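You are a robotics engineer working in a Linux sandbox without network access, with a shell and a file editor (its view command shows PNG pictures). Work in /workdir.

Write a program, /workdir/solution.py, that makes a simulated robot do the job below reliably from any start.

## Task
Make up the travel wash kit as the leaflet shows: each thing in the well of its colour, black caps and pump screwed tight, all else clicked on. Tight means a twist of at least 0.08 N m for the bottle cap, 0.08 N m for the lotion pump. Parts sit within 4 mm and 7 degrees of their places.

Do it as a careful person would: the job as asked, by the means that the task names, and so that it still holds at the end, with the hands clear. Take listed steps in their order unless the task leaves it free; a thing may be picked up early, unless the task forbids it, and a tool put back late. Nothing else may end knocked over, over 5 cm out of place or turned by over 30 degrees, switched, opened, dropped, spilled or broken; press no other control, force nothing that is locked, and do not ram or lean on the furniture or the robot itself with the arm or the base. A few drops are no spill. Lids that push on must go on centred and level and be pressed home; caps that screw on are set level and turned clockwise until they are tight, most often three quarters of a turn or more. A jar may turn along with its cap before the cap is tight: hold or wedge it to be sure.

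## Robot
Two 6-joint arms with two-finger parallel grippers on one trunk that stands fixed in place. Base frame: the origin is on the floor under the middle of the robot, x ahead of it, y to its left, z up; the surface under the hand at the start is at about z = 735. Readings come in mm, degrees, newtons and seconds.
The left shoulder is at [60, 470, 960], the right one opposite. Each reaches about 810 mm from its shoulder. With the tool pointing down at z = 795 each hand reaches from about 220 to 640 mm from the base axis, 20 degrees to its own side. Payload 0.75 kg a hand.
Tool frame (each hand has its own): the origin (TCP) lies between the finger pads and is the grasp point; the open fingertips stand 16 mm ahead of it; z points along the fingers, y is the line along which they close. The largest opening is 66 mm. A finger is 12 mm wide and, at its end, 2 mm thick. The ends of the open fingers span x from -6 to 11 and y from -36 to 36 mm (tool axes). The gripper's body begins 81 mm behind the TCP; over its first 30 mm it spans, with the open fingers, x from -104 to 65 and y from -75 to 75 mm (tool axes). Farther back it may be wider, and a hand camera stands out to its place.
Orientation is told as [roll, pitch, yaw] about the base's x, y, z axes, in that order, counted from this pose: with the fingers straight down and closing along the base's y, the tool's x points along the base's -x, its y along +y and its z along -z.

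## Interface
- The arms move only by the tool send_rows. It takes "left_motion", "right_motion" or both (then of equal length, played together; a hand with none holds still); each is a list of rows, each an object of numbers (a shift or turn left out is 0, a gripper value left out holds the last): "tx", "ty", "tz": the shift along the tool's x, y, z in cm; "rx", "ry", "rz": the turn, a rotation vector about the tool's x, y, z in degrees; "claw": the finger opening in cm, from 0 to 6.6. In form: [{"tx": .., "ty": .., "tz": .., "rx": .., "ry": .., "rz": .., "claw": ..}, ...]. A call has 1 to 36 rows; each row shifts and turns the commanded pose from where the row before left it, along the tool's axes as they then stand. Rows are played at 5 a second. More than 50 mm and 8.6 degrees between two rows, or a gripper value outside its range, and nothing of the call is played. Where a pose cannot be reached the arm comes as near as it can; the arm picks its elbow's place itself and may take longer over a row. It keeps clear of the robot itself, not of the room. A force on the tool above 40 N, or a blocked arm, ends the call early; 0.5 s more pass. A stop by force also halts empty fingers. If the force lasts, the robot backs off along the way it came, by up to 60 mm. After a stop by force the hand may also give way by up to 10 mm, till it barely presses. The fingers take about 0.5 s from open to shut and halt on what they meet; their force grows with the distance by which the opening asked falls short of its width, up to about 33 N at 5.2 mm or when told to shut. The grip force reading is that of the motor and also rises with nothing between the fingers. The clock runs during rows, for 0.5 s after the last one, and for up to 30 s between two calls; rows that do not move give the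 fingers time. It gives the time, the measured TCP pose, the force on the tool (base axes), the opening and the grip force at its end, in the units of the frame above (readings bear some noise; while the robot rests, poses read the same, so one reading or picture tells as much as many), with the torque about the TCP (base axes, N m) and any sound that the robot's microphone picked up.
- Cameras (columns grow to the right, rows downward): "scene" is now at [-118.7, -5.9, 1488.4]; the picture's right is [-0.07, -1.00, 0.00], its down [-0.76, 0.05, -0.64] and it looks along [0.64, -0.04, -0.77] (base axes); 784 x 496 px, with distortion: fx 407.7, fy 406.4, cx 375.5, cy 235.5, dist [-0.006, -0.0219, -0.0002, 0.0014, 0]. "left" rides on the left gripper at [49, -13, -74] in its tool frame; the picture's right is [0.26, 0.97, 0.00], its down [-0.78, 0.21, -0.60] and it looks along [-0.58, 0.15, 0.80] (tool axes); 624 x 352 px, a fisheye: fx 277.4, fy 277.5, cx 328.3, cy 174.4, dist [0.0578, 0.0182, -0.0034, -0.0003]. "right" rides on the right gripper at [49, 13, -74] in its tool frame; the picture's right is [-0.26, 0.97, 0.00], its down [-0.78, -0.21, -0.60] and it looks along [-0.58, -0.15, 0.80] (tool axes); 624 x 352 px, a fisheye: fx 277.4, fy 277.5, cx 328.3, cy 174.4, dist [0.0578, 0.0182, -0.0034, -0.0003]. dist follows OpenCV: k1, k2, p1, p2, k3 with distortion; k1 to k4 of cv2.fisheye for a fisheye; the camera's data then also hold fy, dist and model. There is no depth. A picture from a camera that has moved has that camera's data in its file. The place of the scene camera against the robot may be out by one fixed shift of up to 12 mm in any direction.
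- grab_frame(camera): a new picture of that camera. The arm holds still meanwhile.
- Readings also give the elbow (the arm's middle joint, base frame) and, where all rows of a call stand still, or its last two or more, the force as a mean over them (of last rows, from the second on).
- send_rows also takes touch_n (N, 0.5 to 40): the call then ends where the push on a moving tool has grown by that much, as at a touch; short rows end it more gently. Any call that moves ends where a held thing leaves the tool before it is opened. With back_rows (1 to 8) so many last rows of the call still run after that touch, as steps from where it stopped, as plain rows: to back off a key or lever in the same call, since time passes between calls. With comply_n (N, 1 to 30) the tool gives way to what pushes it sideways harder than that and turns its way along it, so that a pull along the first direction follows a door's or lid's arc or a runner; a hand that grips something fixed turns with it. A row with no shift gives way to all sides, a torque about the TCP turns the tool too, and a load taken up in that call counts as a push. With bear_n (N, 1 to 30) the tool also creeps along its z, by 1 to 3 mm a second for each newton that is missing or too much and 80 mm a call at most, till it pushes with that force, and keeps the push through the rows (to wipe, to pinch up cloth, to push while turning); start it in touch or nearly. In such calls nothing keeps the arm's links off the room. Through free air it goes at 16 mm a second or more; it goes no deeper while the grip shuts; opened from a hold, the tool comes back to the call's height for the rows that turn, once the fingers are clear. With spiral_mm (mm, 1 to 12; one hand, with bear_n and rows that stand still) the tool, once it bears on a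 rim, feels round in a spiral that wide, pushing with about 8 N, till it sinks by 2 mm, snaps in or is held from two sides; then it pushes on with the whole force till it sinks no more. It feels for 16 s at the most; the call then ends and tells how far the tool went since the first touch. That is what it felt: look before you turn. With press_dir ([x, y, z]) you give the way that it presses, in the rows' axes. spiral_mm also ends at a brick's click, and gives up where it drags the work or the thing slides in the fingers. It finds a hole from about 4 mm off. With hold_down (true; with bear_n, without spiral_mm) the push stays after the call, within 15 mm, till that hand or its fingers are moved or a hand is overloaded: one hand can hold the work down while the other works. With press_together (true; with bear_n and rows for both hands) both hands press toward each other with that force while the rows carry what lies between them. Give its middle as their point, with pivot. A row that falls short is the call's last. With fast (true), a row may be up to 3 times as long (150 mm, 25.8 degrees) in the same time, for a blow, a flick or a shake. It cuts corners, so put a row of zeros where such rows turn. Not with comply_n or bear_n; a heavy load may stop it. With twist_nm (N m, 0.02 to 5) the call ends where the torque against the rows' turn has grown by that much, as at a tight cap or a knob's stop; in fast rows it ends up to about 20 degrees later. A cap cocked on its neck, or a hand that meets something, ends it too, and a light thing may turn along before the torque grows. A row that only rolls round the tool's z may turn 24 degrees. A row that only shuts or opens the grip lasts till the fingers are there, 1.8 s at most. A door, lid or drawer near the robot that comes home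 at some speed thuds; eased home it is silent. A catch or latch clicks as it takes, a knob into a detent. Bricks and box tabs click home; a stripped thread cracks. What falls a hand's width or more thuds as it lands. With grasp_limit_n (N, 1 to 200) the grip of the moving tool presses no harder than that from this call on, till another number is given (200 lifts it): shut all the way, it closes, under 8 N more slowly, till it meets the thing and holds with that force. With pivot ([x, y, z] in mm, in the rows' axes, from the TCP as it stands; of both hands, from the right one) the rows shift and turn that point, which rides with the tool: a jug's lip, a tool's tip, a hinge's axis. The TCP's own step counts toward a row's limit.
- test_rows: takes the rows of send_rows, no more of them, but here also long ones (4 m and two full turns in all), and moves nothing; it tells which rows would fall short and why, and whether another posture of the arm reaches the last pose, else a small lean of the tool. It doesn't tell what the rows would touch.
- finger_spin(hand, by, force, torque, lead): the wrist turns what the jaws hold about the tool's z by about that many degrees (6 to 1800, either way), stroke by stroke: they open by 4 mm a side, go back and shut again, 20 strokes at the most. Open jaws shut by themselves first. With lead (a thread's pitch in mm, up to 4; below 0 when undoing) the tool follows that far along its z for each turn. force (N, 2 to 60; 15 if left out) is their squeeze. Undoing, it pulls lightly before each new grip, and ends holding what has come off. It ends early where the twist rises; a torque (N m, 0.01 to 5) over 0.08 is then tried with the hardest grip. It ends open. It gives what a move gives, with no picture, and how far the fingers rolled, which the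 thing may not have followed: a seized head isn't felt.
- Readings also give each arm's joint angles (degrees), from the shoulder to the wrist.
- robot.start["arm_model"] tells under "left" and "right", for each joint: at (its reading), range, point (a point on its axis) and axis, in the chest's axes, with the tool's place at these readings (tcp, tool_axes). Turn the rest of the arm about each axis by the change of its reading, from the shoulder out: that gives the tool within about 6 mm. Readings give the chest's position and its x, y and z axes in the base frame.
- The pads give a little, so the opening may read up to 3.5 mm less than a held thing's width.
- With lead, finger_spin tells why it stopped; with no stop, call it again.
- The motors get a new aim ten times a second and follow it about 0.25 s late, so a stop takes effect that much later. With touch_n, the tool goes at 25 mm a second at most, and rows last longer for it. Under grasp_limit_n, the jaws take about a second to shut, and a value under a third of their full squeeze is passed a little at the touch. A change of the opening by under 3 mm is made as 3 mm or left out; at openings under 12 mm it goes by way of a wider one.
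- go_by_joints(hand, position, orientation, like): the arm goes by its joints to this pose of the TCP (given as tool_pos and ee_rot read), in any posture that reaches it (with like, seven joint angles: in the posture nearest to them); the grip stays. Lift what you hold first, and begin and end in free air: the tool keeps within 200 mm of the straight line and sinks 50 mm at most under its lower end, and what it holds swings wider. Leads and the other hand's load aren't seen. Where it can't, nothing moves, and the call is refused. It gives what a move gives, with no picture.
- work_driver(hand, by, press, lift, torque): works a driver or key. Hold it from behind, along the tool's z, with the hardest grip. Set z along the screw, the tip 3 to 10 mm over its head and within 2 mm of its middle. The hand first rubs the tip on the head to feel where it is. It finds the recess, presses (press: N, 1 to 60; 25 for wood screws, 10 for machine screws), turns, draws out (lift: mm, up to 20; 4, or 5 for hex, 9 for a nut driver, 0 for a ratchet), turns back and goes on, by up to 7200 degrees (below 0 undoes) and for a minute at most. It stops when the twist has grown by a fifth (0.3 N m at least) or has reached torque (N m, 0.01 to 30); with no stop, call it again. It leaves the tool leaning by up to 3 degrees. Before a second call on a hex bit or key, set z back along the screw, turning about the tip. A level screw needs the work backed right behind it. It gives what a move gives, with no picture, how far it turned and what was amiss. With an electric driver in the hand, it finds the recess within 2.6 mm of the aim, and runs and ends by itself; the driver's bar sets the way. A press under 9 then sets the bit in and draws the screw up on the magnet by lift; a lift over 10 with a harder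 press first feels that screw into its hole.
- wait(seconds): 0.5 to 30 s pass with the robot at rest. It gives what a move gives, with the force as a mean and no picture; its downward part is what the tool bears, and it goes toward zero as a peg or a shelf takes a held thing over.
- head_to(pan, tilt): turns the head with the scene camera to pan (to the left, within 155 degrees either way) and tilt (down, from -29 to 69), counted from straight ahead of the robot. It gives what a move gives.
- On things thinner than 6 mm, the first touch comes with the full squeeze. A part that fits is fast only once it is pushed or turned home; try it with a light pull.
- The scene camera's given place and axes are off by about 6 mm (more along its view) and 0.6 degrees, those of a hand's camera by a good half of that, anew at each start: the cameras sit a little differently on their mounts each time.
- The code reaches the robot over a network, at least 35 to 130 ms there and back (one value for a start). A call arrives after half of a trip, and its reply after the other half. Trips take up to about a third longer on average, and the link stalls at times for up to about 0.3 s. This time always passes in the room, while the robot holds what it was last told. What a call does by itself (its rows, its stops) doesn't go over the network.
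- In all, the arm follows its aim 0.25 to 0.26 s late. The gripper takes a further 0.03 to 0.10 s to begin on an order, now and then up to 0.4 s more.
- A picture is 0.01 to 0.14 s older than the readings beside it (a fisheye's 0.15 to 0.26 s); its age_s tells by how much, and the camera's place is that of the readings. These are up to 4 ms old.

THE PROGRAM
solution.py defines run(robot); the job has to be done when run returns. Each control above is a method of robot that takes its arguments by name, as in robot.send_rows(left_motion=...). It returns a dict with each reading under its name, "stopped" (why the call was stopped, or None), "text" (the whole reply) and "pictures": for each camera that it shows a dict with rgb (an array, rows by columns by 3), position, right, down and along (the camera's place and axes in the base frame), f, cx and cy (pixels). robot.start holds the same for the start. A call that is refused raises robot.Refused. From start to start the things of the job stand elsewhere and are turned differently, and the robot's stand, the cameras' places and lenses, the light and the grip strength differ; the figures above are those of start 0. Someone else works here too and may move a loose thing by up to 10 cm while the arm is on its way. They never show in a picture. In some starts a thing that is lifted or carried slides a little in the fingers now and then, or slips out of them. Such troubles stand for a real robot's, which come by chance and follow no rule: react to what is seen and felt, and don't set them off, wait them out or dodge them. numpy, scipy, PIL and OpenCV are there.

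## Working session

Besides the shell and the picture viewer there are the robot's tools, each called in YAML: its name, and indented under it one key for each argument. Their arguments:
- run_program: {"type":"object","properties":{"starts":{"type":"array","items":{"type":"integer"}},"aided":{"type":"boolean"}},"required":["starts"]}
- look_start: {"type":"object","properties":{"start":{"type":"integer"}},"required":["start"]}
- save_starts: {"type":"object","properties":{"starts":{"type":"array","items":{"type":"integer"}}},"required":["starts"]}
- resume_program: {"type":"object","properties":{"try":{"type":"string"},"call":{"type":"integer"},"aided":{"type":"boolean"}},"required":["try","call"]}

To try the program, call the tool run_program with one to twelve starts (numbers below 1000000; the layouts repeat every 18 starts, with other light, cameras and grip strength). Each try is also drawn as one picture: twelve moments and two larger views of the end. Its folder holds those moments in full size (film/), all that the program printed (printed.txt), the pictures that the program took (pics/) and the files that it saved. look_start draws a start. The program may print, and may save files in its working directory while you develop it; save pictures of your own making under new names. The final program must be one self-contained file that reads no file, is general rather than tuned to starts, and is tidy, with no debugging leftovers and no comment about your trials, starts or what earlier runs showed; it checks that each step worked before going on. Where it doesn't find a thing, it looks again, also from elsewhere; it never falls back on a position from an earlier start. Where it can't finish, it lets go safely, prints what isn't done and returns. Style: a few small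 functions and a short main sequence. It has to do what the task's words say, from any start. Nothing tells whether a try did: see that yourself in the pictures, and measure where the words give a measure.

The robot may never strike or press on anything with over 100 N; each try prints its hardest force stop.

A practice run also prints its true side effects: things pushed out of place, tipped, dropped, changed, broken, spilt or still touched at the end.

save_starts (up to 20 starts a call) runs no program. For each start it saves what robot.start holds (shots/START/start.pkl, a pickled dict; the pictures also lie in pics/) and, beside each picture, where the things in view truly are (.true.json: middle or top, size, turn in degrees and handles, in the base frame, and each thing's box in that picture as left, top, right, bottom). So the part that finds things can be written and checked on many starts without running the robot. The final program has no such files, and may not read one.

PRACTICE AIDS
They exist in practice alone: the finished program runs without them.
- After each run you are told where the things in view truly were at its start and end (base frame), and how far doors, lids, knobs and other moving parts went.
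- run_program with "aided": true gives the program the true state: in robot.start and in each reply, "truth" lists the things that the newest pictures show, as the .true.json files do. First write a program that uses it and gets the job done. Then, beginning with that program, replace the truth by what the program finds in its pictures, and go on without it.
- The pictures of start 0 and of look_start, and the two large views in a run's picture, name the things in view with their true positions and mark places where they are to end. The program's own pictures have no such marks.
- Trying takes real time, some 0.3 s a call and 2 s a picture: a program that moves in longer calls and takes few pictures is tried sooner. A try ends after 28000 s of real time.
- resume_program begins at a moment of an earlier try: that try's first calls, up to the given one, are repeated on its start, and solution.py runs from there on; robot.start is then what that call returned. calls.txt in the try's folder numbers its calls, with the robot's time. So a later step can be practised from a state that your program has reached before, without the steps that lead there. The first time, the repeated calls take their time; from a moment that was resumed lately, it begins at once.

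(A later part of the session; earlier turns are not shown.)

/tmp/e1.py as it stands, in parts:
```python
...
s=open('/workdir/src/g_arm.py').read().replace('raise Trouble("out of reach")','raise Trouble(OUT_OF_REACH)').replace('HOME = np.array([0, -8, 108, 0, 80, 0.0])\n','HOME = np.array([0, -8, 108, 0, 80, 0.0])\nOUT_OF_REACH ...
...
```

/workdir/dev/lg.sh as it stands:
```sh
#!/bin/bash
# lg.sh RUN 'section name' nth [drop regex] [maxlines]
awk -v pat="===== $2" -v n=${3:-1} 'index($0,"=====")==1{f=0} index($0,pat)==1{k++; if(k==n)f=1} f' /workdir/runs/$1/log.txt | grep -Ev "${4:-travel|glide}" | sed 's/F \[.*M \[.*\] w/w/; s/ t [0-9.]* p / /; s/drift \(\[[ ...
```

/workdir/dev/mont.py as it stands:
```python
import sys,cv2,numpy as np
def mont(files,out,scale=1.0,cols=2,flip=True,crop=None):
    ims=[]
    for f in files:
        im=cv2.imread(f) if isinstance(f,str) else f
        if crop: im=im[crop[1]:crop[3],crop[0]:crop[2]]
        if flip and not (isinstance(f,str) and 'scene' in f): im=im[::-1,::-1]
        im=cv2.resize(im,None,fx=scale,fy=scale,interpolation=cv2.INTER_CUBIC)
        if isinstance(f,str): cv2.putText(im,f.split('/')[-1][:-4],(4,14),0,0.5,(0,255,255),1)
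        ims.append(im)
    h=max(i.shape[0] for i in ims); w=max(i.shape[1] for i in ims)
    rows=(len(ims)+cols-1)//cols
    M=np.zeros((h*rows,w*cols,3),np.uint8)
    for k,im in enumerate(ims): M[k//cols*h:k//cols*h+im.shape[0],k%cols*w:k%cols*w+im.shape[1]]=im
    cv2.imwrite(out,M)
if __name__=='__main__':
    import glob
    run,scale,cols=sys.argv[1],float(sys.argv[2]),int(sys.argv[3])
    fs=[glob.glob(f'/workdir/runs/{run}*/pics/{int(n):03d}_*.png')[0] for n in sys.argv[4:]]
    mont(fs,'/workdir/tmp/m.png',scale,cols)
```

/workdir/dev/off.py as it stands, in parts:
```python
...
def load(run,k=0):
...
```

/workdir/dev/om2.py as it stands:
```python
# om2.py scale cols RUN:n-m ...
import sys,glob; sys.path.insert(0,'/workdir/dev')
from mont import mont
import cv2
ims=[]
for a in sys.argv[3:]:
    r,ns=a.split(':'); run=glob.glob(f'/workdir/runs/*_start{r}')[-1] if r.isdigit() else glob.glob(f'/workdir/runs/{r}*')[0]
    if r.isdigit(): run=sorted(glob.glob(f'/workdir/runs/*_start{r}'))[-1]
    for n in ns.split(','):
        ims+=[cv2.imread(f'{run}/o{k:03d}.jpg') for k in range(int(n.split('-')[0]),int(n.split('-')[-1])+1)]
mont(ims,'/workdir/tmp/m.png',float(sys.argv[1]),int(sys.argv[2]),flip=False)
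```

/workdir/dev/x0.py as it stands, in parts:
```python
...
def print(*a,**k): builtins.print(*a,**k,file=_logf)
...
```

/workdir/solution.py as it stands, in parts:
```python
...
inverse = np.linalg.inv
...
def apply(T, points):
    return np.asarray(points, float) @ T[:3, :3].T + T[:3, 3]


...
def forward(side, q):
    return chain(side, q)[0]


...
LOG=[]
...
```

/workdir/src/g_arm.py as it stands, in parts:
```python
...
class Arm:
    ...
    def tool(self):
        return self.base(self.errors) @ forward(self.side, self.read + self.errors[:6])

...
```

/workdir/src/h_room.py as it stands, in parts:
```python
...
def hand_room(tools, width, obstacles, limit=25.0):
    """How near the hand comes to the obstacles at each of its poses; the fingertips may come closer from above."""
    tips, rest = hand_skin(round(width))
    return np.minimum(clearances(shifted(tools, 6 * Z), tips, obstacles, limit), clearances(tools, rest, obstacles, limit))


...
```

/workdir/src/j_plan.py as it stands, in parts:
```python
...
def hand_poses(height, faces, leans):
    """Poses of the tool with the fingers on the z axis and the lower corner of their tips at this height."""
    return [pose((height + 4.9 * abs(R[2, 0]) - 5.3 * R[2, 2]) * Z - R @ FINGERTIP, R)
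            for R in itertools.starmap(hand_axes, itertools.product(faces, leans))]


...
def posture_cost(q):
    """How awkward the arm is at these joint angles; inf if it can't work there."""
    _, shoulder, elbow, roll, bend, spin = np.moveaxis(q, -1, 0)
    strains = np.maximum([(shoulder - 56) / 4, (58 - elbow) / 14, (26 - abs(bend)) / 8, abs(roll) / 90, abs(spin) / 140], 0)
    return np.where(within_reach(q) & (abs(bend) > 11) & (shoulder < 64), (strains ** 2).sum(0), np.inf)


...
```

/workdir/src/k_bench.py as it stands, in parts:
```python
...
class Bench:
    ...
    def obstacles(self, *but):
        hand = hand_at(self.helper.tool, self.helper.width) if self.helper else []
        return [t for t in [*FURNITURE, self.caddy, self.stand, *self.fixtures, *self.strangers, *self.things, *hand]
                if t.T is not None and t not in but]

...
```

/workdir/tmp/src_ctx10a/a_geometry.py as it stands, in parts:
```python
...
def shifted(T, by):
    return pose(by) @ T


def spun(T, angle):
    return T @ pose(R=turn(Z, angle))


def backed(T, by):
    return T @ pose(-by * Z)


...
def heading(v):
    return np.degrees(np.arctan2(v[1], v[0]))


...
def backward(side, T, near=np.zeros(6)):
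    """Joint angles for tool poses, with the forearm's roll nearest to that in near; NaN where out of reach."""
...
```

View /workdir/tmp/m.png

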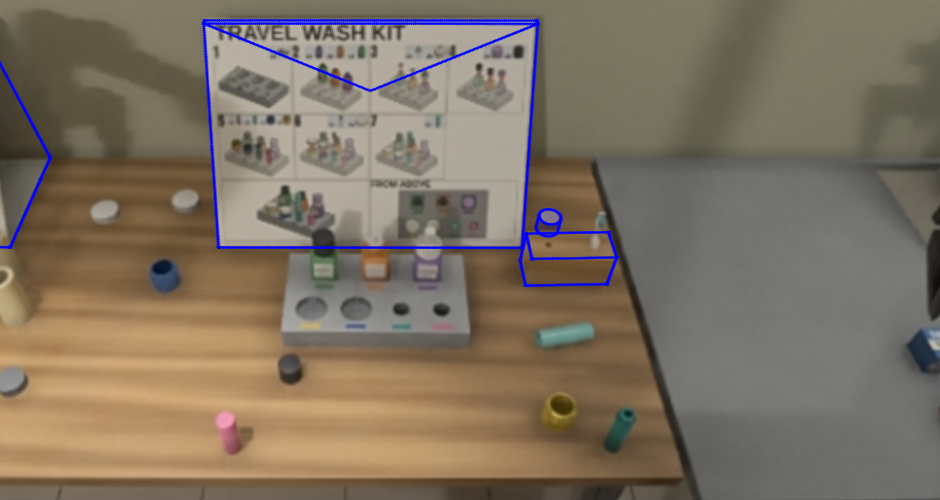

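```bash
cd /workdir && grep -H "plan pump cover\|search pump cover" runs/028_start61/log.txt runs/030_start79/log.txt runs/024_start43/log.txt; python3 dev/g6.py 028_start61 'pump cover' 8 | head -2 | cut -c1-900; for r in runs/030_* runs/028_*; do echo -n "${r: -2}: "; grep "  plan" $r/log.txt | awk '{for(i=1;i<=NF;i++) if($i=="left"||$i=="right"){ if($(i-1)>9) printf "%s_%s=%s ", $2,$3,$(i-1)}}'; echo; done; cat src/d_hand.py
```

```text
runs/028_start61/log.txt:   search pump cover 1.11@634,-260 0.71@633,-260 
runs/028_start61/log.txt:  plan pump cover 14.4 right 30 w 31 46 72 44 [519.82 -81.48 822.53] True
runs/028_start61/log.txt:   search pump cover 1.40@726,-296 1.22@725,-295 
runs/028_start61/log.txt:  plan pump cover 5.5 right 42 w 31 46 27 62 [519.81 -81.47 822.56] True
runs/030_start79/log.txt:   search pump cover 1.04@634,-261t0 0.46@364,418t0 
runs/024_start43/log.txt:   search pump cover 1.14@633,-260 0.82@632,-259 
pump cover at [ 634.12 -260.06  746.45] x 0 axis [ 0. -0.  1.] caddy [487.77 -14.48 766.59] -91
   take [r12/46 pc1.2 leaflet#0 -8] [r18/46 pc0.0 leaflet#0 -7] [r24/46 pc0.2 toothbrush#0 -2] [r30/46 pc0.1 toothbrush#0 -6] [r36/46 pc0.7 toothbrush#0 -5] [r42/46 pc2.7 toothbrush#0 -8] [r48/46 pc3.6 toothbrush#0 -9] [r54/46 pc5.1 toothbrush#0 -8] [r12/39 pc1.2 leaflet#0 -8] [r18/39 pc0.0 toothbrush#0 -7] [r24/39 pc0.2 toothbrush#0 -2] [r30/39 pc0.3 toothbrush#2 -5] [r36/39 pc0.7 toothbrush#0 -5] [r42/39 pc0.9 stand#0 -8] [r48/39 pc1.3 stand#0 -8] [r54/39 pc5.1 toothbrush#0 -8] [r12/46 pc1.0 leaflet#0 -8] [r18/46 pc0.0 toothbrush#0 -6] [r24/46 pc0.2 leaflet#0 -1] [r30/46 pc0.3 toothbrush#3 -6] [r36/46 pc0.6 toothbrush#0 -6] [r42/46 pc0.8 toothbrush#0 -5] [r48/46 pc3.1 toothbrush#0 -9] [r54/46 pc4.4 toothbrush#0 -8] [r12/39 pc1.0 leaflet#0 -8] [r18/39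 pc0.0 toothbrush#0 -6] [r24/39 pc0.2 leaflet#0 -1] [r30/39 pc0.3 toothbrush#0 -5] [r36/39 pc0.6 toothbrush#0 -6] [r42/39 pc0.8 toothbrush
74: 
75: lotion_bottle=14.8 lotion_pump=10.9 brush_cover=10.0 brush_cover=9.6 bottle_nozzle=17.3 
76: 
77: lotion_pump=11.1 
79: lotion_pump=13.0 
81: 
86: 
87: 
88: brush_cover=10.0 bottle_nozzle=32.5 
89: lotion_bottle=10.9 lotion_pump=9.7 
90: brush_cover=9.8 bottle_nozzle=28.1 bottle_nozzle=31.1 
91: 
60: brush_cover=10.1 brush_cover=11.6 brush_cover=11.7 
61: lotion_pump=14.9 pump_cover=14.4 
62: lotion_pump=12.5 
63: 
64: brush_cover=9.9 
65: 
66: 
67: 
# ---------------------------------------------------------------- the fingers
# Given for the finger on the tool's +y side, with y counted from its gripping face.

FINGERTIP = np.array([3.4, 0, 11.2])  # the point of the tool's frame at which things are held
FINGER_PIECES = [
    [(-1.6, 0, 16.5), (8.3, 0, 16.5), (8.3, 1.6, 16.5), (-1.6, 1.6, 16.5), (-19.8, 5, -35.8), (14, 5, -36),
     (19.2, 24, -36), (-12.6, 24, -36)],
    [(-19.8, 5, -35.8), (-25.6, 7, -55), (-22.6, 8, -61), (-12.6, 30, -61), (14.4, 5, -34), (19.4, 25, -35),
     (19.4, 8, -81), (19.4, 34, -81), (-5.6, 8, -81)],
    [(x, y, z) for x, z in ((13.4, -34), (20.4, -38), (24.4, -45), (25, -52), (22, -59), (13.4, -61)) for y in (5.5, 32)]]


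def finger_points(points, width, side):
    return (np.array(points, float) + [0, width / 2, 0]) * [1, side, 1]


def finger_edges(width):
    lines = [((-2.6, 0.19, 13.2), (-19.73, 4.95, -35.8), -X), ((8.9, 2.86, 13.2), (15.96, 17.59, -21.1), X),
             ((0.9, 0, 16.35), (5.9, 0, 16.45), Z)]
    return np.vstack([line_edges(*finger_points([a, b], width, side), out, 2.5)
                      for a, b, out in lines for side in (1, -1)])


def hide_fingers(view, tool, width):
    """Marks what the fingers and the rim of the fisheye hide."""
    hidden = np.zeros(view.rgb.shape[:2], np.uint8)
    for piece, side in itertools.product(FINGER_PIECES, (1, -1)):
        corners = apply(tool, finger_points(piece, width, side))
        view.paint(hidden, np.linspace(corners[:, None], corners[None], 5).reshape(-1, 3), 1)
    rows, columns = np.indices(hidden.shape)
    hidden[np.hypot(columns - view.centre[0], rows - view.centre[1]) > 1.09 * view.focal[0]] = 1
    hidden[[0, -1]] = hidden[:, [0, -1]] = 1
    view.clear = 1 - cv2.dilate(hidden, np.ones((5, 5))).astype(np.float32)
```

```bash
cd /workdir && cat > /tmp/f.py <<'EOF'
import sys; sys.path.insert(0,'/workdir/dev')
from off import *
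b=load('030_start79','pump cover'); th=b.things[8]; obs=b.obstacles(th); arm=b.arms[1]
print(b.things[15].T[:3,3], b.fixtures[0].T[:3,3], heading(b.fixtures[0].T[:3,0]), b.stand.T[:3,3])
for h in (10,15,18):
  res=[]
  for lean in range(0,60,2):
    hand=hand_poses(h,(0,),[lean])[0]; sp=np.arange(0,360,2)
    tools=np.array([spun(th.T,a) for a in sp])@hand
    series=np.stack([tools,shifted(tools,50*Z),backed(tools,25),backed(tools,55)])
    pc=posture_cost(backward('right',series,backward('right',tools))).max(0)
    R=np.min([hand_room(s,46,obs) for s in series],0); R[pc>14]=-99
    k=R.argmax(); res.append((round(R[k],1),lean,int(sp[k]),round(pc[k],1)))
  print(h,[tuple(map(float,r)) for r in sorted(res)[::-1][:6]])
EOF
python3 /tmp/f.py
```

```text
[ 551.37 -297.73  786.78] [598.82  -6.22 735.  ] -90.39882006990342 [ 550.8  -268.73  733.78]
10 [(-1.7, 24.0, 54.0, 0.2), (-3.4, 26.0, 52.0, 0.2), (-3.6, 34.0, 68.0, 0.5), (-4.0, 30.0, 70.0, 0.5), (-4.5, 32.0, 68.0, 0.5), (-4.7, 28.0, 72.0, 0.7)]
15 [(-1.1, 24.0, 54.0, 0.2), (-1.7, 26.0, 58.0, 0.3), (-3.0, 22.0, 358.0, 0.1), (-3.4, 32.0, 68.0, 0.5), (-3.6, 38.0, 68.0, 0.7), (-3.9, 34.0, 68.0, 0.5)]
18 [(0.0, 26.0, 54.0, 0.2), (-1.1, 24.0, 54.0, 0.2), (-2.3, 28.0, 58.0, 0.3), (-2.7, 22.0, 356.0, 0.1), (-3.5, 38.0, 68.0, 0.7), (-3.9, 40.0, 68.0, 0.7)]
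```

```bash
cd /workdir && bash dev/lg.sh 030_start75 'brush cover' 1 'zzz' 48; bash dev/lg.sh 030_start76 'conditioner bottle' 1 'zzz' 40
```

```text
===== brush cover t 2919.3 call 1728 real 3564
 travel right share 0/0 spare 1.0 needed 25.0 rows 18
 caddy [-0. -0.2 -0.15] [0.01 0.02 0.02] 0.86 223
 travel left share 0/0 spare 1.0 needed 24.3 rows 21
 see brush cover [ 3.82 -1.96 -2.82] [0.51 0.76 6.21] 0.6 40 ^o 247
 hollow 0.88309187 sight [0.69 0.02 0.73]
 plan brush cover 9.0 left 78 w 22 37 146 -20 [470.05 -59.12 806.62] True
 travel left share 0/0 spare 1.0 needed 23.0 rows 10
 see brush cover [-0.07 4.5 -1.8 ] [ 0.12 0.08 -4.22] 0.96 70 ^o 248
 glide miss [-0.83 -0.86 1.81] d [-0.58 -0.6 1.27]
 see brush cover [-1.94 5.49 -1.33] [-0.34 -0.6 -3.24] 0.71 55 ^o 249
brush cover: the hand met something
 travel left share 0/0 spare 1.0 needed 25.0 rows 23
 caddy [ 0.05 -0. -0. ] [ 0. -0. -0.01] 0.87 226
 travel left share 0/0 spare 1.0 needed 25.0 rows 20
 see brush cover [ 2.21 -6.39 -0.91] [0.18 0.26 0.45] 0.63 43 ^o 250
 hollow 0.7827018 sight [ 0.65 -0.17 0.74]
 plan brush cover 10.0 left 78 w 22 37 132 -20 [470.09 -59.12 806.61] True
 travel left share 0/0 spare 1.0 needed 25.0 rows 10
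 see brush cover [-2.81 2.83 -1.33] [ 0.04 0.04 -0.61] 1.0 72 ^o 251
 glide miss [ 0.23 -0.33 2.82] d [ 0.16 -0.23 1.97]
 see brush cover [-3.98 5.08 0.21] [-0.19 -0.27 -1.62] 0.7 59 ^o 252
brush cover: the hand met something
 travel left share 0/0 spare 1.0 needed 25.0 rows 23
 caddy [-0.02 0.03 -0. ] [-0. 0. 0.02] 0.88 227
 travel left share 0/0 spare 1.0 needed 25.0 rows 21
 see brush cover [-0.52 -2.28 1.24] [-0.2 -0.29 2.25] 0.61 42 ^o 253
 hollow 0.79973173 sight [ 0.65 -0.19 0.73]
 plan brush cover 8.3 left 78 w 22 37 122 -20 [470.08 -59.1 806.62] True
 travel left share 0/0 spare 1.0 needed 25.0 rows 10
 see brush cover [ 1.49 1.28 -2.28] [ 0.12 0.15 -2.23] 0.94 74 ^o 254
 glide miss [-1.21 -0.85 0.66] d [-0.85 -0.59 0.46]
 see brush cover [-0.17 2.94 -3.58] [-0.17 -0.27 -2.3 ] 0.67 57 ^o 255
brush cover: the hand met something
 travel left share 0/0 spare 1.0 needed 25.0 rows 23
 caddy [ 0.01 -0.01 0.01] [ 0. -0. -0.01] 0.88 228
 travel left share 0/0 spare 1.0 needed 25.0 rows 21
 see brush cover [ 4.75 -1.34 -0.56] [-0.17 -0.25 -2.17] 0.6 51 ^o 256
 hollow 0.83722705 sight [ 0.67 -0.12 0.74]
 plan brush cover 9.6 left 78 w 22 37 78 -20 [470.08 -59.11 806.62] True
 travel left share 0/0 spare 1.0 needed 25.0 rows 10
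 see brush cover [-3.19 -0.88 -1.28] [0.06 0.14 2.42] 1.0 73 ^o 257
 glide miss [ 1.08 -1.63 3.43] d [ 0.76 -1.14 2.4 ]
 see brush cover [-4.5 1.03 1.3 ] [-0.35 -0.5 1.18] 0.62 53 ^o 258
brush cover: the hand met something
brush cover: given up

===== conditioner bottle t 337.9 call 181 real 338
 travel left share 0/0 spare 1.0 needed 25.0 rows 24
 travel right share 0/0 spare 1.0 needed 25.0 rows 22
 caddy [-0.29 -0.24 0.14] [ 0.03 -0. 0.08] 0.88 412
 search shampoo bottle NONE
 search shampoo bottle NONE
 travel left share 0/0 spare 1.0 needed 25.0 rows 13
 travel left share 0/0 spare 1.0 needed 25.0 rows 10
 travel left share 0/0 spare 1.0 needed 25.0 rows 10
 travel left share 0/0 spare 1.0 needed 25.0 rows 10
 travel left share 0/0 spare 1.0 needed 25.0 rows 27
 travel right share 0/0 spare 1.0 needed 25.0 rows 9
 travel right share 0/0 spare 1.0 needed 25.0 rows 10
 search shampoo bottle NONE
 search shampoo bottle NONE
 travel right share 0/0 spare 1.0 needed 25.0 rows 12
 travel left share 0/0 spare 1.0 needed 25.0 rows 14
 see conditioner bottle [ 0.06 -0.02 -0.09] [ 0.02 0.04 -0.14] 0.99 229 ^o 9
 plan conditioner bottle 6.4 left 48 w 34 49 -129 -92 [538.12 0.38 741. ] True
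 travel left share 0/0 spare 1.0 needed 25.0 rows 11
 see conditioner bottle [ 0.71 -2.41 -0.22] [-0.79 0.05 0.38] 0.91 124 ^o 10
 glide miss [-0.6 -0. 0.06] d [-0.42 -0. 0.04]
 see conditioner bottle [-0.58 -0.79 -0.64] [-0.06 0.77 -0.55] 0.89 176 ^o 11
 glide miss [-0.37 -1.34 -0.07] d [-0.68 -0.94 -0.01]
 glide miss [ 0.52 0.48 -0.77] d [-0.32 -0.61 -0.54]
 see conditioner bottle [-0.37 -0.09 0.57] [-0.16 -0.04 0.22] 0.82 149 ^o 12
 glide miss [ 0.56 -1.84 2.38] d [ 0.07 -1.89 1.12]
 glide miss [-0.66 0.31 -1.17] d [-0.39 -1.67 0.3 ]
 gripped [447.96 261.73 794.51] err [-0.02 -0.18 -1.4 ] [-0.15 -0.74 -0.95] w 33.3 32.9 
 see conditioner bottle [ 0.54 -0.7 -0.02] [-0.26 -0.1 0.19] 0.86 92 ^o 13
 travel left share 0/0.15 spare 1.0 needed 25.0 rows 18
 see conditioner bottle [ 0.09 0.02 -0.04] [ 0.02 -0.04 0.14] 0.83 89 ^o 14
 see conditioner bottle [ -4.63 -0.08 -16. ] [ 0.31 7.85 -0.13] 0.87 139 ^o 15
 caddy [ 0.17 -0.03 -0.05] [-0.02 -0. 0.01] 0.49 24
 caddy [1.14 1.52 0.01] [-0. -0.02 -3.15] 0.37 19
 caddy [ 3.99 -1.37 0.02] [0. 0. 2.18] 0.47 23
 travel right share 0/0 spare 1.0 needed 25.0 rows 21
 caddy [ 0.03 -0.09 -0.03] [-0.04 -0.03 -0. ] 0.87 323
 travel right share 0/0.15 spare 1.0 needed 25.0 rows 13
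```

```bash
cd /workdir && python3 - <<'EOF'
import sys,pickle; sys.path.insert(0,'/workdir/dev')
from off import *
np.set_printoptions(precision=1,suppress=True,linewidth=200)
S=pickle.load(open('/workdir/runs/030_start75/sent.pkl','rb')); b=load('030_start75','brush cover')
a=b.arms[0]
ks=[k for k,s in enumerate(S) if s[0]=='left' and 34<s[6]<40 and k>1300]
for k in ks[:10]:
    side,kind,read,aimq,way,push,w,n=S[k]; a.read=read
    print(k,kind,a.tool[:3,3],read,read-aimq,way,w,n)
print([(t.name,t.T[:3,3] if t.T is not None else None) for t in b.things[9:]])
EOF
python3 dev/om2.py 1 3 75:247-249
```

```text
1531 send [581.1 264.9 816. ] [-20.8  36.1  88.5  -5.3  28.  -11.8] [-0.5  2.5  0.2  0.7  0.1 -1.2] [ 1. -1.  1. -1. -1.  1.] 34.8 14
1532 anchor [581.6 266.4 816.1] [-20.6  36.1  88.5  -5.1  28.  -11.6] [-0.3  2.5  0.2  0.9  0.1 -1. ] [ 1. -1.  1. -1. -1.  1.] 34.8 0
1533 send [581.7 266.7 816. ] [-20.6  36.1  88.5  -5.2  28.  -11.4] [ 0.   1.3  0.2 -0.   0.3  0.2] [0. 0. 0. 0. 0. 0.] 34.8 1
[('day cream pot', array([473.5,  53.1, 754.1])), ('night cream pot', array([471.6,  -2.7, 754.7])), ('toothbrush handle', array([469.8, -58.9, 741.1])), ('lip balm', array([ 467.9, -108.5,  742. ])), ('pot lid', array([ 480.5, -364.2,  754.6])), ('pot lid', array([296.3, 406. , 734.6])), ('toothbrush head', array([470. , -59. , 812.5])), ('brush cover', array([339.5,  42.1, 746.3]))]
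```

View /workdir/tmp/m.png

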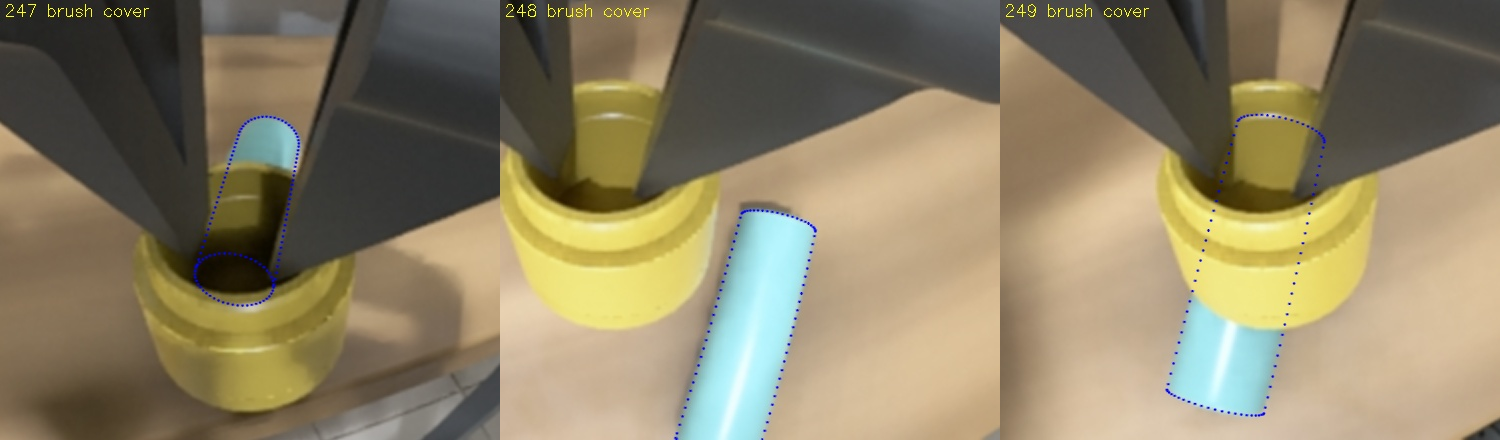

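```bash
cd /workdir && bash dev/lg.sh 030_start74 'brush cover' 1 'travel|caddy|glide|handle' 100 | tail -n +9
```

```text
 gripped [ 290.31 -118.87 756.48] err [ 0.82 1. -0.95] [-0.51 1.56 -0.14] w 21.1 32.3 
 see brush cover [ 0.68 0.11 -0.37] [ 0.02 -0.07 0.09] 0.83 77 ^o 229
 see brush cover [ 0.42 0.09 -0.25] [ 0.09 -0.22 0. ] 0.89 81 ^o 230
 see brush cover [0.17 0.37 0.7 ] [ 1.44 -1.51 -0.02] 0.93 134 ^o 231 ^o 232
 see toothbrush head [ 0.08 -0.5 0.32] [ 1.78 -0.54 -3.36] 0.54 264 ^o 233
 see brush cover [0.46 0.27 0.65] [ 0.98 -1.44 0. ] 0.86 128 ^o 234 ^o 235
 see toothbrush head [ 0.03 -0.63 0.19] [ 2.23 -0.69 0.88] 0.57 244 ^o 236
 down 0.0 [ 421.85 -135.86 904.42] err [-2.08 -2.08 62.49] [0.23 0.25 0.08] w 21.1 31.8 
 down 0.6 [ 422.15 -135.45 904.32] err [-1.78 -1.67 62.39] [ 0.58 0.04 -0.07] w 21.1 32.1 
 down 1.4 [ 422.32 -135.34 903.98] err [-1.62 -1.55 62.05] [ 0.51 -0.04 0.03] w 21.1 31.8 
 #o 237 blocked
 see brush cover [0.22 0.8 0.97] [ 1.13 -1.46 0. ] 0.76 117 ^o 238
 see brush cover [-0.05 -0.11 0.36] [-0.16 -0.02 0.02] 0.79 119 ^o 239 ^o 240
 see toothbrush head [ 0.21 -0.13 0.12] [ 0.03 1.2 -1.3 ] 0.6 309 ^o 241
 see brush cover [0.78 1.25 1.27] [ 0.66 -1.61 0.02] 0.95 135 ^o 242 ^o 243
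 see toothbrush head [ 0.33 -0.44 0.07] [0.87 0.97 0.42] 0.69 328 ^o 244
 see brush cover [0.49 0.07 0.47] [ 0.77 -1.57 -0. ] 0.93 133 ^o 245 ^o 246
 see toothbrush head [ 0.28 0.17 -0.06] [-0.73 1.15 -0.17] 0.7 271 ^o 247
 down 0.0 [ 424.44 -133.96 904.72] err [-0.2 0.06 62.63] [ 0.84 -0.28 0.41] w 21.1 32.4 
 down 0.6 [ 424.44 -133.96 904.72] err [-0.19 0.06 62.62] [ 0.62 -0.29 0.44] w 21.1 31.9 
 down 1.4 [ 424.54 -133.96 904.61] err [-0.09 0.06 62.52] [ 0.62 -0.29 0.44] w 21.1 32.0 
 #o 248 blocked
 see brush cover [0.4 0.65 1.32] [ 0.71 -1.78 0.02] 0.96 138 ^o 249 ^o 250
 see toothbrush head [ 0.31 0.05 -0.23] [-1.13 2.41 -2.96] 0.72 316 ^o 251
 see brush cover [0.56 0.52 1.09] [ 0.5 -1.68 0.01] 0.9 129 ^o 252 ^o 253
 see toothbrush head [ 0.54 -0.1 -0.06] [-0.74 2.09 0.33] 0.62 295 ^o 254
 see brush cover [0.28 0.44 0.92] [ 0.77 -1.64 -0.01] 0.86 122 ^o 255 ^o 256
 see toothbrush head [0.58 0.01 0.06] [0.04 1.74 2.98] 0.66 258 ^o 257
 down 0.0 [ 427.38 -134.7 903.18] err [ 0.06 0.12 61.37] [0.46 0.53 0.23] w 21.1 32.1 
 down 0.2 [ 428.18 -134.14 902.71] err [ 0.86 0.68 60.89] [ 1.03 -0.04 0.24] w 21.1 32.1 
 down 0.7 [ 427.95 -135.15 902.67] err [ 0.63 -0.33 60.86] [ 0.81 -0.13 0.07] w 21.1 32.3 
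 down 1.5 [ 428.08 -135.35 902.56] err [ 0.75 -0.53 60.74] [ 0.68 -0.23 -0.01] w 21.1 32.0 
 #o 258 blocked
 see brush cover [0.4 1.38 1.45] [ 0.45 -1.56 0.01] 0.87 127 ^o 259 ^o 260
 see toothbrush head [ 0.56 -0.12 -0.07] [-0.53 1.85 -0.51] 0.71 327 ^o 261
 see brush cover [ 0.06 -0.02 0.84] [ 0.51 -1.51 -0.01] 0.87 127 ^o 262 ^o 263
 see toothbrush head [ 0.68 0.07 -0.17] [-0.23 1.86 -0.71] 0.64 288 ^o 264
 see brush cover [0.86 0.4 1.09] [ 0.86 -1.43 -0.02] 0.91 132 ^o 265 ^o 266
 see toothbrush head [ 0.34 -0.11 -0.22] [-0.14 2.36 -1.86] 0.73 289 ^o 267
 down 0.0 [ 423.49 -134.15 904.55] err [ 1.18 -0.24 63.18] [ 0.3 0.27 -0. ] w 21.1 31.4 
 down 0.6 [ 423.93 -133.33 904.55] err [ 1.62 0.58 63.18] [0.65 0.07 0.04] w 21.1 32.1 
 down 1.3 [ 424.02 -133.22 904.44] err [ 1.71 0.69 63.06] [ 0.65 -0.02 0.04] w 21.1 32.0 
 #o 268 blocked
 see brush cover [0.29 0.34 0.95] [ 0.82 -1.32 -0.01] 0.82 123 ^o 269 ^o 270
 see toothbrush head [ 0.52 -0.01 -0.09] [-0.53 2.44 2.53] 0.64 300 ^o 271
 see brush cover [0.51 0.76 1.28] [ 0.86 -1.74 0.01] 0.93 135 ^o 272 ^o 273
 see toothbrush head [ 0.59 -0.1 -0.15] [-0.28 2.19 1.68] 0.59 299 ^o 274
 see brush cover [0.58 0.9 0.95] [ 0.73 -1.47 -0. ] 0.91 132 ^o 275 ^o 276
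 see toothbrush head [ 0.54 -0.21 -0.03] [ 0.17 2.39 -3.19] 0.66 265 ^o 277
 down 0.0 [ 426.35 -136.75 904.39] err [ 1.13 0.11 62.77] [ 0.93 -0.13 0.03] w 21.1 31.9 
 down 0.6 [ 426.43 -136.64 904.37] err [ 1.21 0.22 62.75] [ 1.08 -0.32 0. ] w 21.1 32.2 
 down 1.4 [ 426.4 -136.63 904.25] err [ 1.18 0.23 62.63] [ 0.99 -0.32 0.12] w 21.1 32.0 
 #o 278 blocked
 see brush cover [0.37 0.04 1.07] [ 0.6 -1.66 0.02] 0.86 126 ^o 279 ^o 280
 see toothbrush head [ 0.44 -0.12 -0.01] [-0.83 2.71 1.17] 0.65 317 ^o 281
 see brush cover [0.57 1.04 0.79] [ 1.36 -1.94 -0.04] 0.9 123 ^o 282 ^o 283
 see toothbrush head [0.85 0.16 0.02] [-1.09 2.39 -2.88] 0.72 304 ^o 284
 see brush cover [0.61 0.41 1.25] [ 0.8 -1.45 -0.02] 0.91 128 ^o 285 ^o 286
 see toothbrush head [0.76 0.02 0.06] [-0.32 1.85 3.64] 0.65 244 ^o 287
 down 0.0 [ 424.44 -132.43 902.16] err [ 0.07 -0.25 60.6 ] [ 0.78 0.26 -0.13] w 21.1 32.6 
 down 0.2 [ 424.52 -132.72 900.07] err [ 0.14 -0.53 58.52] [ 0.82 0.29 -0.13] w 21.1 31.7 
 down 0.3 [ 424.32 -132.81 898.11] err [-0.06 -0.63 56.56] [ 0.79 0.3 -0.23] w 21.1 31.7 
 down 0.4 [ 424.15 -133.09 895.29] err [-0.22 -0.9 53.74] [ 0.76 0.34 -0.12] w 21.1 31.6 
 down 0.3 [ 424.06 -133.58 892.6 ] err [-0.31 -1.4 51.05] [ 0.58 0.46 -0.19] w 21.1 31.7 
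 down 0.3 [ 423.65 -133.97 889.17] err [-0.72 -1.79 47.62] [ 0.49 0.5 -0.27] w 21.1 31.9 
 down 0.0 [ 423.45 -134.37 885.87] err [-0.93 -2.18 44.32] [ 0.41 0.62 -0.35] w 21.1 32.3 
 down 0.0 [ 423.6 -133.81 880.75] err [-0.78 -1.63 39.2 ] [ 0.25 0.39 -0.12] w 21.1 31.9 
 down 0.0 [ 423.12 -133.29 875.48] err [-1.25 -1.11 33.93] [ 0.1 0.43 -0.1 ] w 21.1 31.7 
 down 0.0 [ 423.22 -133.88 871.34] err [-1.15 -1.69 29.78] [ 0.24 0.37 -0.32] w 21.1 32.2 
 down 0.0 [ 423.13 -133.55 866.57] err [-1.25 -1.37 25.02] [ 0.06 0.42 -0.19] w 21.1 31.9 
 down 0.0 [ 423.14 -133.23 863.26] err [-1.23 -1.05 21.7 ] [ 0.19 0.36 -0.11] w 21.1 32.0 
 down 0.0 [ 423.19 -132.92 859.04] err [-1.18 -0.74 17.49] [ 0.03 0.48 -0.08] w 21.1 32.6 
 down 0.0 [ 424.29 -132.18 854.22] err [-0.08 0. 12.67] [0.07 0.52 0.01] w 21.1 31.7 
 down 0.0 [ 424.24 -132.47 850.39] err [-0.13 -0.29 8.84] [0.14 0.56 0. ] w 21.1 32.5 
 down 0.0 [ 424.51 -132.56 845.66] err [ 0.14 -0.38 4.11] [ 0.05 0.59 -0.08] w 21.1 31.9 
 down 0.0 [ 424.99 -131.53 842.97] err [0.62 0.66 1.42] [0.21 0.42 0.09] w 21.1 32.2 
 down 0.0 [ 425.98 -130.78 842.52] err [1.61 1.4 0.97] [0.26 0.15 0.38] w 21.1 31.9 
 down 0.0 [ 426.1 -130.88 842.61] err [1.73 1.3 1.06] [ 0.42 -0.05 0.25] w 21.1 31.9 
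 down 0.6 [ 426.01 -131.08 842.59] err [1.64 1.1 1.04] [ 0.73 -0.23 0.1 ] w 21.1 32.3 
 down 1.4 [ 425.55 -131.07 842.34] err [1.17 1.11 0.79] [ 0.61 -0.32 0.32] w 21.1 32.1 
 down 2.3 [ 424.8 -131.37 842.26] err [0.43 0.81 0.71] [ 0.73 -0.59 0.39] w 21.1 32.3 
 down 3.5 [ 424.45 -131.66 842.1 ] err [0.07 0.52 0.55] [ 0.49 -0.67 0.63] w 21.1 31.9 
 TEXT 1704 heard: snap
 down 4.9 [ 424.1 -132.58 841.28] err [-0.27 -0.4 -0.28] [ 0.55 -0.57 0.42] w 21.1 32.0  ^o 288
 see toothbrush head [-0. 0. 0.] [-0. -0. -0.] 0.0 0 ^o 289
 see brush cover [-0.62 -0.02 -1.54] [ 0.01 -0.9 0.01] 0.91 114 ^o 290
 INSPECT brush cover True [-0.62 -0.02 -1.54] 1.6
```

```bash
cd /workdir && cat dev/k3.py; python3 dev/k3.py 60 4 030_start74:236,247,257,267,277,287,245,285
```

```text
import sys; sys.path.insert(0,'/workdir/dev')
from k0 import *
pics=[]
for a in sys.argv[3:]:
    r,ns=a.split(':'); V,D=pickle.load(open(glob.glob(f'/workdir/runs/{r}')[0]+'/views.pkl','rb'))
    for n in map(int,ns.split(',')):
        i=max(k for k,v in enumerate(V) if v['n']<=n); d=[x for x in D if x[0]==i][n-V[i]['n']]
        th=[t for t in kit() if t.name==d[1]][0]; h=float(sys.argv[1])
        pics.append(crop(mkview(V[i]),d[2],th.shape,int(270/h),(h,h)))
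mont(pics,'/workdir/tmp/m.png',1,int(sys.argv[2]),flip=False)
```

View /workdir/tmp/m.png

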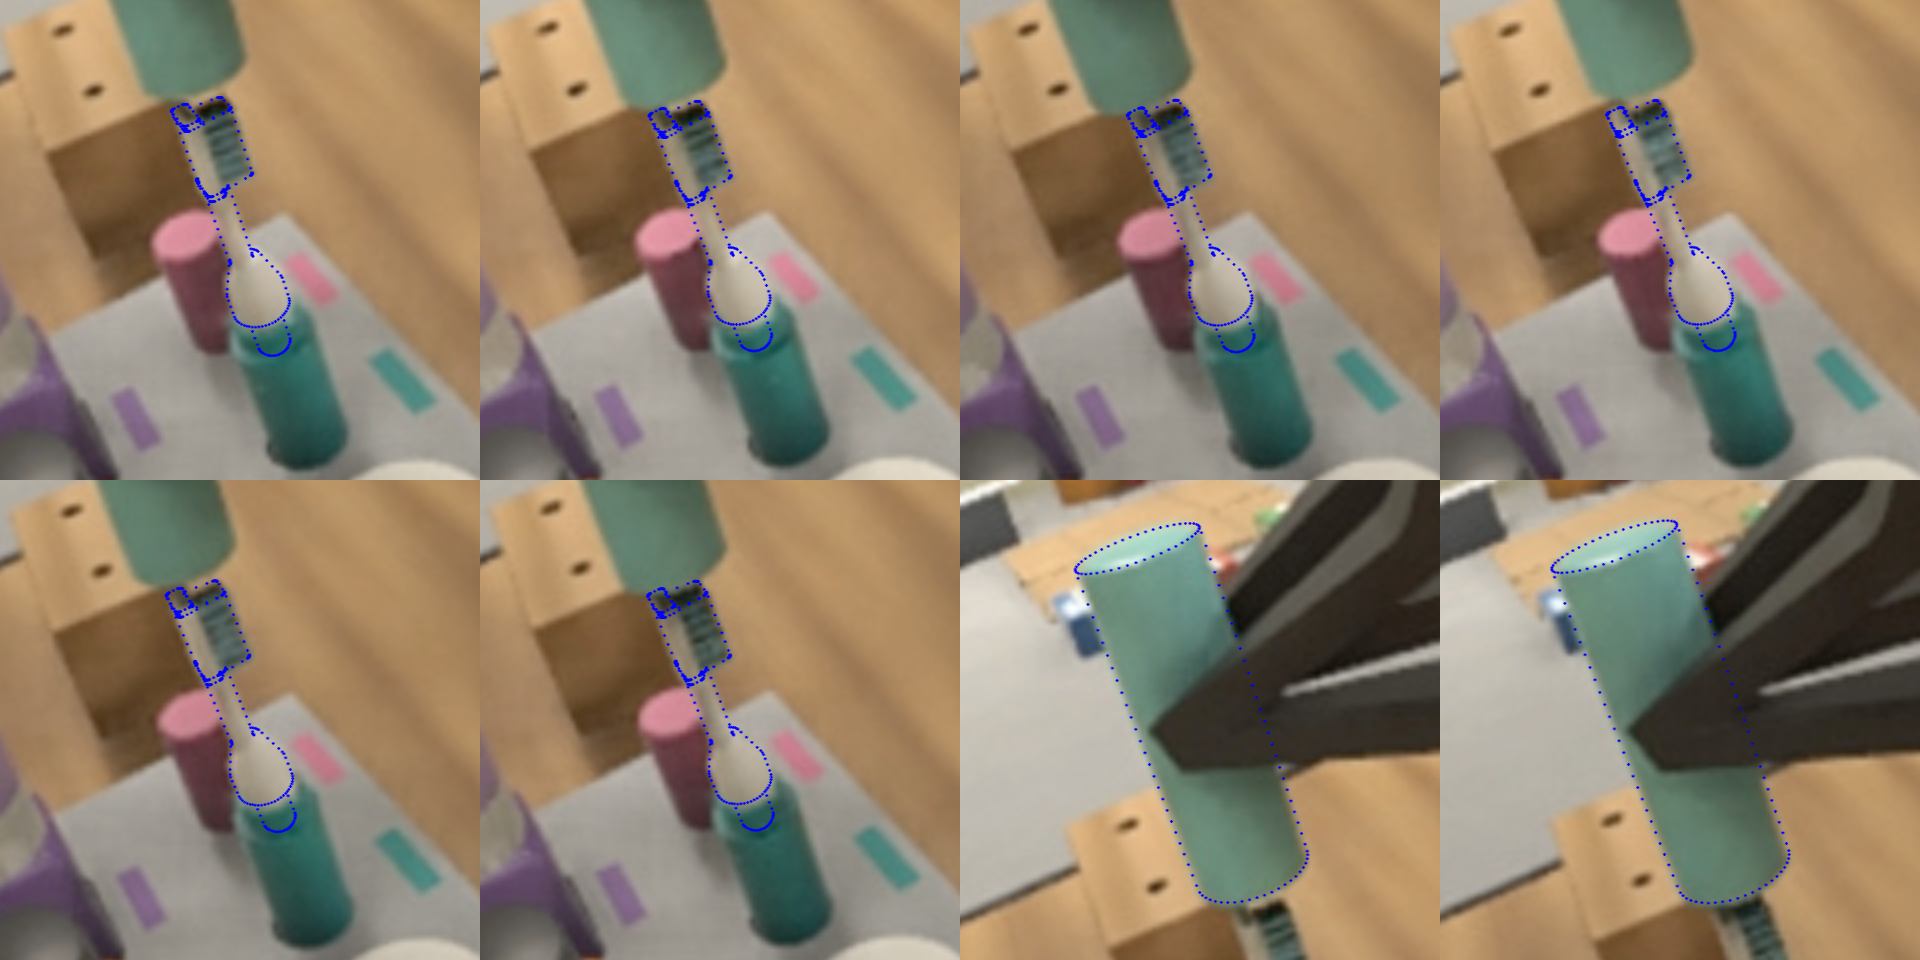

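```bash
cd /workdir && grep -h "^RETRY_SHIFTS\|self.shift =\|tube = Thing" runs/028_start60/solution.py runs/029_start68/solution.py runs/030_start74/solution.py | cut -c1-170; cat > dev/t1.py <<'EOF'
import sys,re; sys.path.insert(0,'/workdir/dev')
from off import *
np.set_printoptions(precision=1,suppress=True,linewidth=200)
SH=[(0,0),(0, 0), (1, 0), (-1, 0), (0.5, 0.9), (-0.5, -0.9), (2, 0), (-2, 0), (0, 0)]
rows=[]
for run in sorted(sum((glob.glob('/workdir/runs/'+a) for a in sys.argv[1:]),[])):
    try: V,D=pickle.load(open(run+'/views.pkl','rb')); LOG=pickle.load(open(run+'/log.pkl','rb'))
    except Exception: continue
    downs=[l for l in LOG if 'down' in l[0]]; di=-1; k=-1; sec=''; att=0; first=True; cur=None
    for l in open(run+'/log.txt'):
        if l.startswith('====='): sec=l
        if '^o' in l:
            k+=1
            if D[k][1]=='toothbrush head': head=D[k][2]
        if 'gripped' in l: att=0; first=True; cur=None
        if 'blocked' in l and '#o' in l: att+=1; first=True; cur=None
        if 'plan' in l: final='True' in l
        if l.strip().startswith('down'):
            di+=1
            if 'brush cover' in sec and final:
                d=downs[di][1]; tool=forward(d['side'],d['q']); tg=d['target']; s=SH[min(att,8)]
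                shift=2.4*(s[0]*np.cross(Z,tg[:3,1])+s[1]*tg[:3,1]); seat=apply(head,-5.7*Z)
                m=apply(inverse(head),apply(tool@inverse(tg),seat+shift))
                if first and m[2]>45: cur=[run[-2:],att,m,m]; rows.append(cur)
                first=False
                if cur: cur[3]=m
for r in rows: print(r[0],r[1],r[2],'PASS' if r[3][2]<45 else 'BLOCK',r[3])
EOF
python3 dev/t1.py '028_*' '029_*' '030_*'
```

```text
    tube = Thing("brush cover", TUBE, "teal", [(22, 30), (22, 50), (22, 12)], head, -5.7, "click", 61, 7, play=2.4)
RETRY_SHIFTS = [(0, 0), (1, 0), (-1, 0), (0.5, 0.9), (-0.5, -0.9), (2, 0), (-2, 0), (0, 0)]
        self.shift = self.thing.play * (shift[0] * np.cross(Z, tool[:3, 1]) + shift[1] * tool[:3, 1])
    tube = Thing("brush cover", TUBE, "teal", [(22, 30), (22, 50), (22, 12)], head, -5.7, "click", 61, 7, play=2.4, tilts=(90, 0))
RETRY_SHIFTS = [(0, 0), (1, 0), (-1, 0), (0.5, 0.9), (-0.5, -0.9), (2, 0), (-2, 0), (0, 0)]
        self.shift = self.thing.play * (shift[0] * np.cross(Z, tool[:3, 1]) + shift[1] * tool[:3, 1])
    tube = Thing("brush cover", TUBE, "teal", [(22, 30), (22, 50), (22, 12)], head, -5.7, "click", 61, 7, play=2.4, tilts=(90, 0))
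RETRY_SHIFTS = [(0, 0), (1, 0), (-1, 0), (0.5, 0.9), (-0.5, -0.9), (2, 0), (-2, 0), (0, 0)]
        self.shift = self.thing.play * (shift[0] * np.cross(Z, tool[:3, 1]) + shift[1] * tool[:3, 1])
60 0 [-0.1  1.  56.3] BLOCK [-0.9  0.3 56.1]
60 1 [-1.9 -2.  56. ] PASS [ 0.1  0.7 -7.7]
62 1 [-1.3  0.8 56.5] PASS [  0.3  -0.4 -10.3]
63 0 [-0.5  0.8 56.1] BLOCK [-1.4  1.3 56. ]
63 1 [-0.5  0.7 56.3] BLOCK [ 0.5  2.6 56. ]
63 2 [ 1.6 -1.9 56.4] BLOCK [ 0.6 -1.1 56.3]
63 3 [-1.2  2.4 55.8] BLOCK [-2.   3.5 55.8]
63 4 [-1.  -1.8 56.2] BLOCK [-2.  -0.9 55.9]
63 5 [ 2.1  1.7 56.1] BLOCK [ 1.4  3.3 55.8]
63 0 [ 1.2 -0.5 55.8] BLOCK [ 0.   1.2 55.5]
63 1 [-1.2 -0.  56.1] BLOCK [-1.4  1.9 55.7]
63 2 [ 0.4 -2.  56.1] BLOCK [-0.7 -1.6 56.2]
63 3 [-0.5  2.9 55.8] BLOCK [-1.8  2.8 55.5]
63 4 [-1.9 -2.1 56. ] BLOCK [-2.3 -0.9 56. ]
63 5 [ 1.   3.  55.6] BLOCK [ 0.6  3.7 55.5]
63 0 [ 0.1  1.5 55.6] BLOCK [-0.   1.6 55.6]
63 1 [-0.1  0.  55.8] BLOCK [-0.9  0.  55.7]
63 2 [ 2.5 -2.3 56.1] BLOCK [ 1.  -1.5 55.8]
63 3 [ 0.2  1.1 50.2] PASS [-2.1  3.8 -6.6]
64 0 [-0.   0.2 52.6] PASS [-1.   0.6 -8.3]
65 0 [ 0.2  0.6 56.3] PASS [-0.   0.8 -3.9]
67 0 [-0.8  0.7 56.5] BLOCK [ 0.8  2.  55.8]
67 1 [ 0.1  0.9 56.1] BLOCK [-0.1  1.6 55.9]
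67 2 [ 0.7 -2.3 56.3] BLOCK [ 0.6 -0.3 55.9]
67 3 [ 0.1  3.  55.9] BLOCK [-0.4  4.2 55.8]
67 4 [-1.9 -0.9 56.2] BLOCK [-2.2 -0.5 56. ]
67 5 [ 2.   2.7 55.9] BLOCK [ 1.5  3.3 55.5]
67 0 [-0.1  0.6 56.6] BLOCK [-0.2  1.4 56.2]
67 1 [-0.3  0.4 56.6] BLOCK [-0.6  1.5 56.4]
67 2 [ 0.3 -0.9 56.6] BLOCK [ 0.1 -0.5 56.5]
67 3 [-1.5  1.7 56.4] BLOCK [-1.2  3.4 56.2]
67 4 [-2.2 -0.7 56.5] BLOCK [-1.9 -0.4 56.5]
67 5 [ 1.1  2.  56.5] BLOCK [ 0.   3.1 56.2]
68 0 [-0.5 -0.2 55.1] BLOCK [ 0.2  0.6 54.6]
68 2 [ 0.5 -0.1 54.3] PASS [-1.1 -1.9 -6.3]
69 0 [-0.3  0.4 55.3] BLOCK [-0.8  1.4 53.9]
69 1 [-0.7  0.7 56.5] BLOCK [-1.3  1.2 56.4]
69 2 [-0.4 -1.9 55.3] PASS [-1.3 -1.3 -7. ]
73 0 [-7.2  0.9 54.4] PASS [-0.6 -2.4 -2.5]
74 0 [-0.5 -1.2 56.8] BLOCK [-1.2 -0.5 56.4]
74 1 [-1.  -0.8 56.9] BLOCK [-0.8 -0.7 56.8]
74 2 [-0.6  0.7 55.6] BLOCK [-0.   1.8 55.1]
74 3 [-1.  -3.4 57.3] BLOCK [-2.2 -2.8 57.3]
74 4 [ 0.7 -0.2 57.1] BLOCK [ 0.5 -0.1 57. ]
74 5 [-2.9 -2.2 54.7] PASS [-2.4 -0.5 -6. ]
77 0 [ 0.5 -1.9 54.2] PASS [-0.4  0.7 -7. ]
79 0 [ 0.6 -1.6 55.5] BLOCK [-0.3 -0.6 55.3]
79 1 [-0.8 -2.2 55.6] PASS [-0.4 -0.3 -6.9]
81 0 [-0.2 -1.2 56.5] PASS [ 0.1  0.5 -6.7]
86 0 [-5.   1.5 55.2] BLOCK [-5.7  3.  55. ]
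86 1 [-2.3  1.3 55. ] BLOCK [-3.8  1.7 54.7]
86 2 [-5.8 -2.1 55.3] BLOCK [-4.7 -0.9 55.1]
86 3 [-3.3  2.9 56.7] PASS [-1.5  2.3 -8.2]
88 0 [-0.8 -1.1 57. ] BLOCK [-1.2 -0.5 56.9]
88 1 [-0.  -1.7 54.1] PASS [-0.3  0.8 -7.3]
89 0 [ 0.5 -2.  54. ] PASS [-0.8  0.7 -6.6]
90 0 [ 0.4 -0.9 54.4] PASS [-0.3  0.6 -7.9]
```

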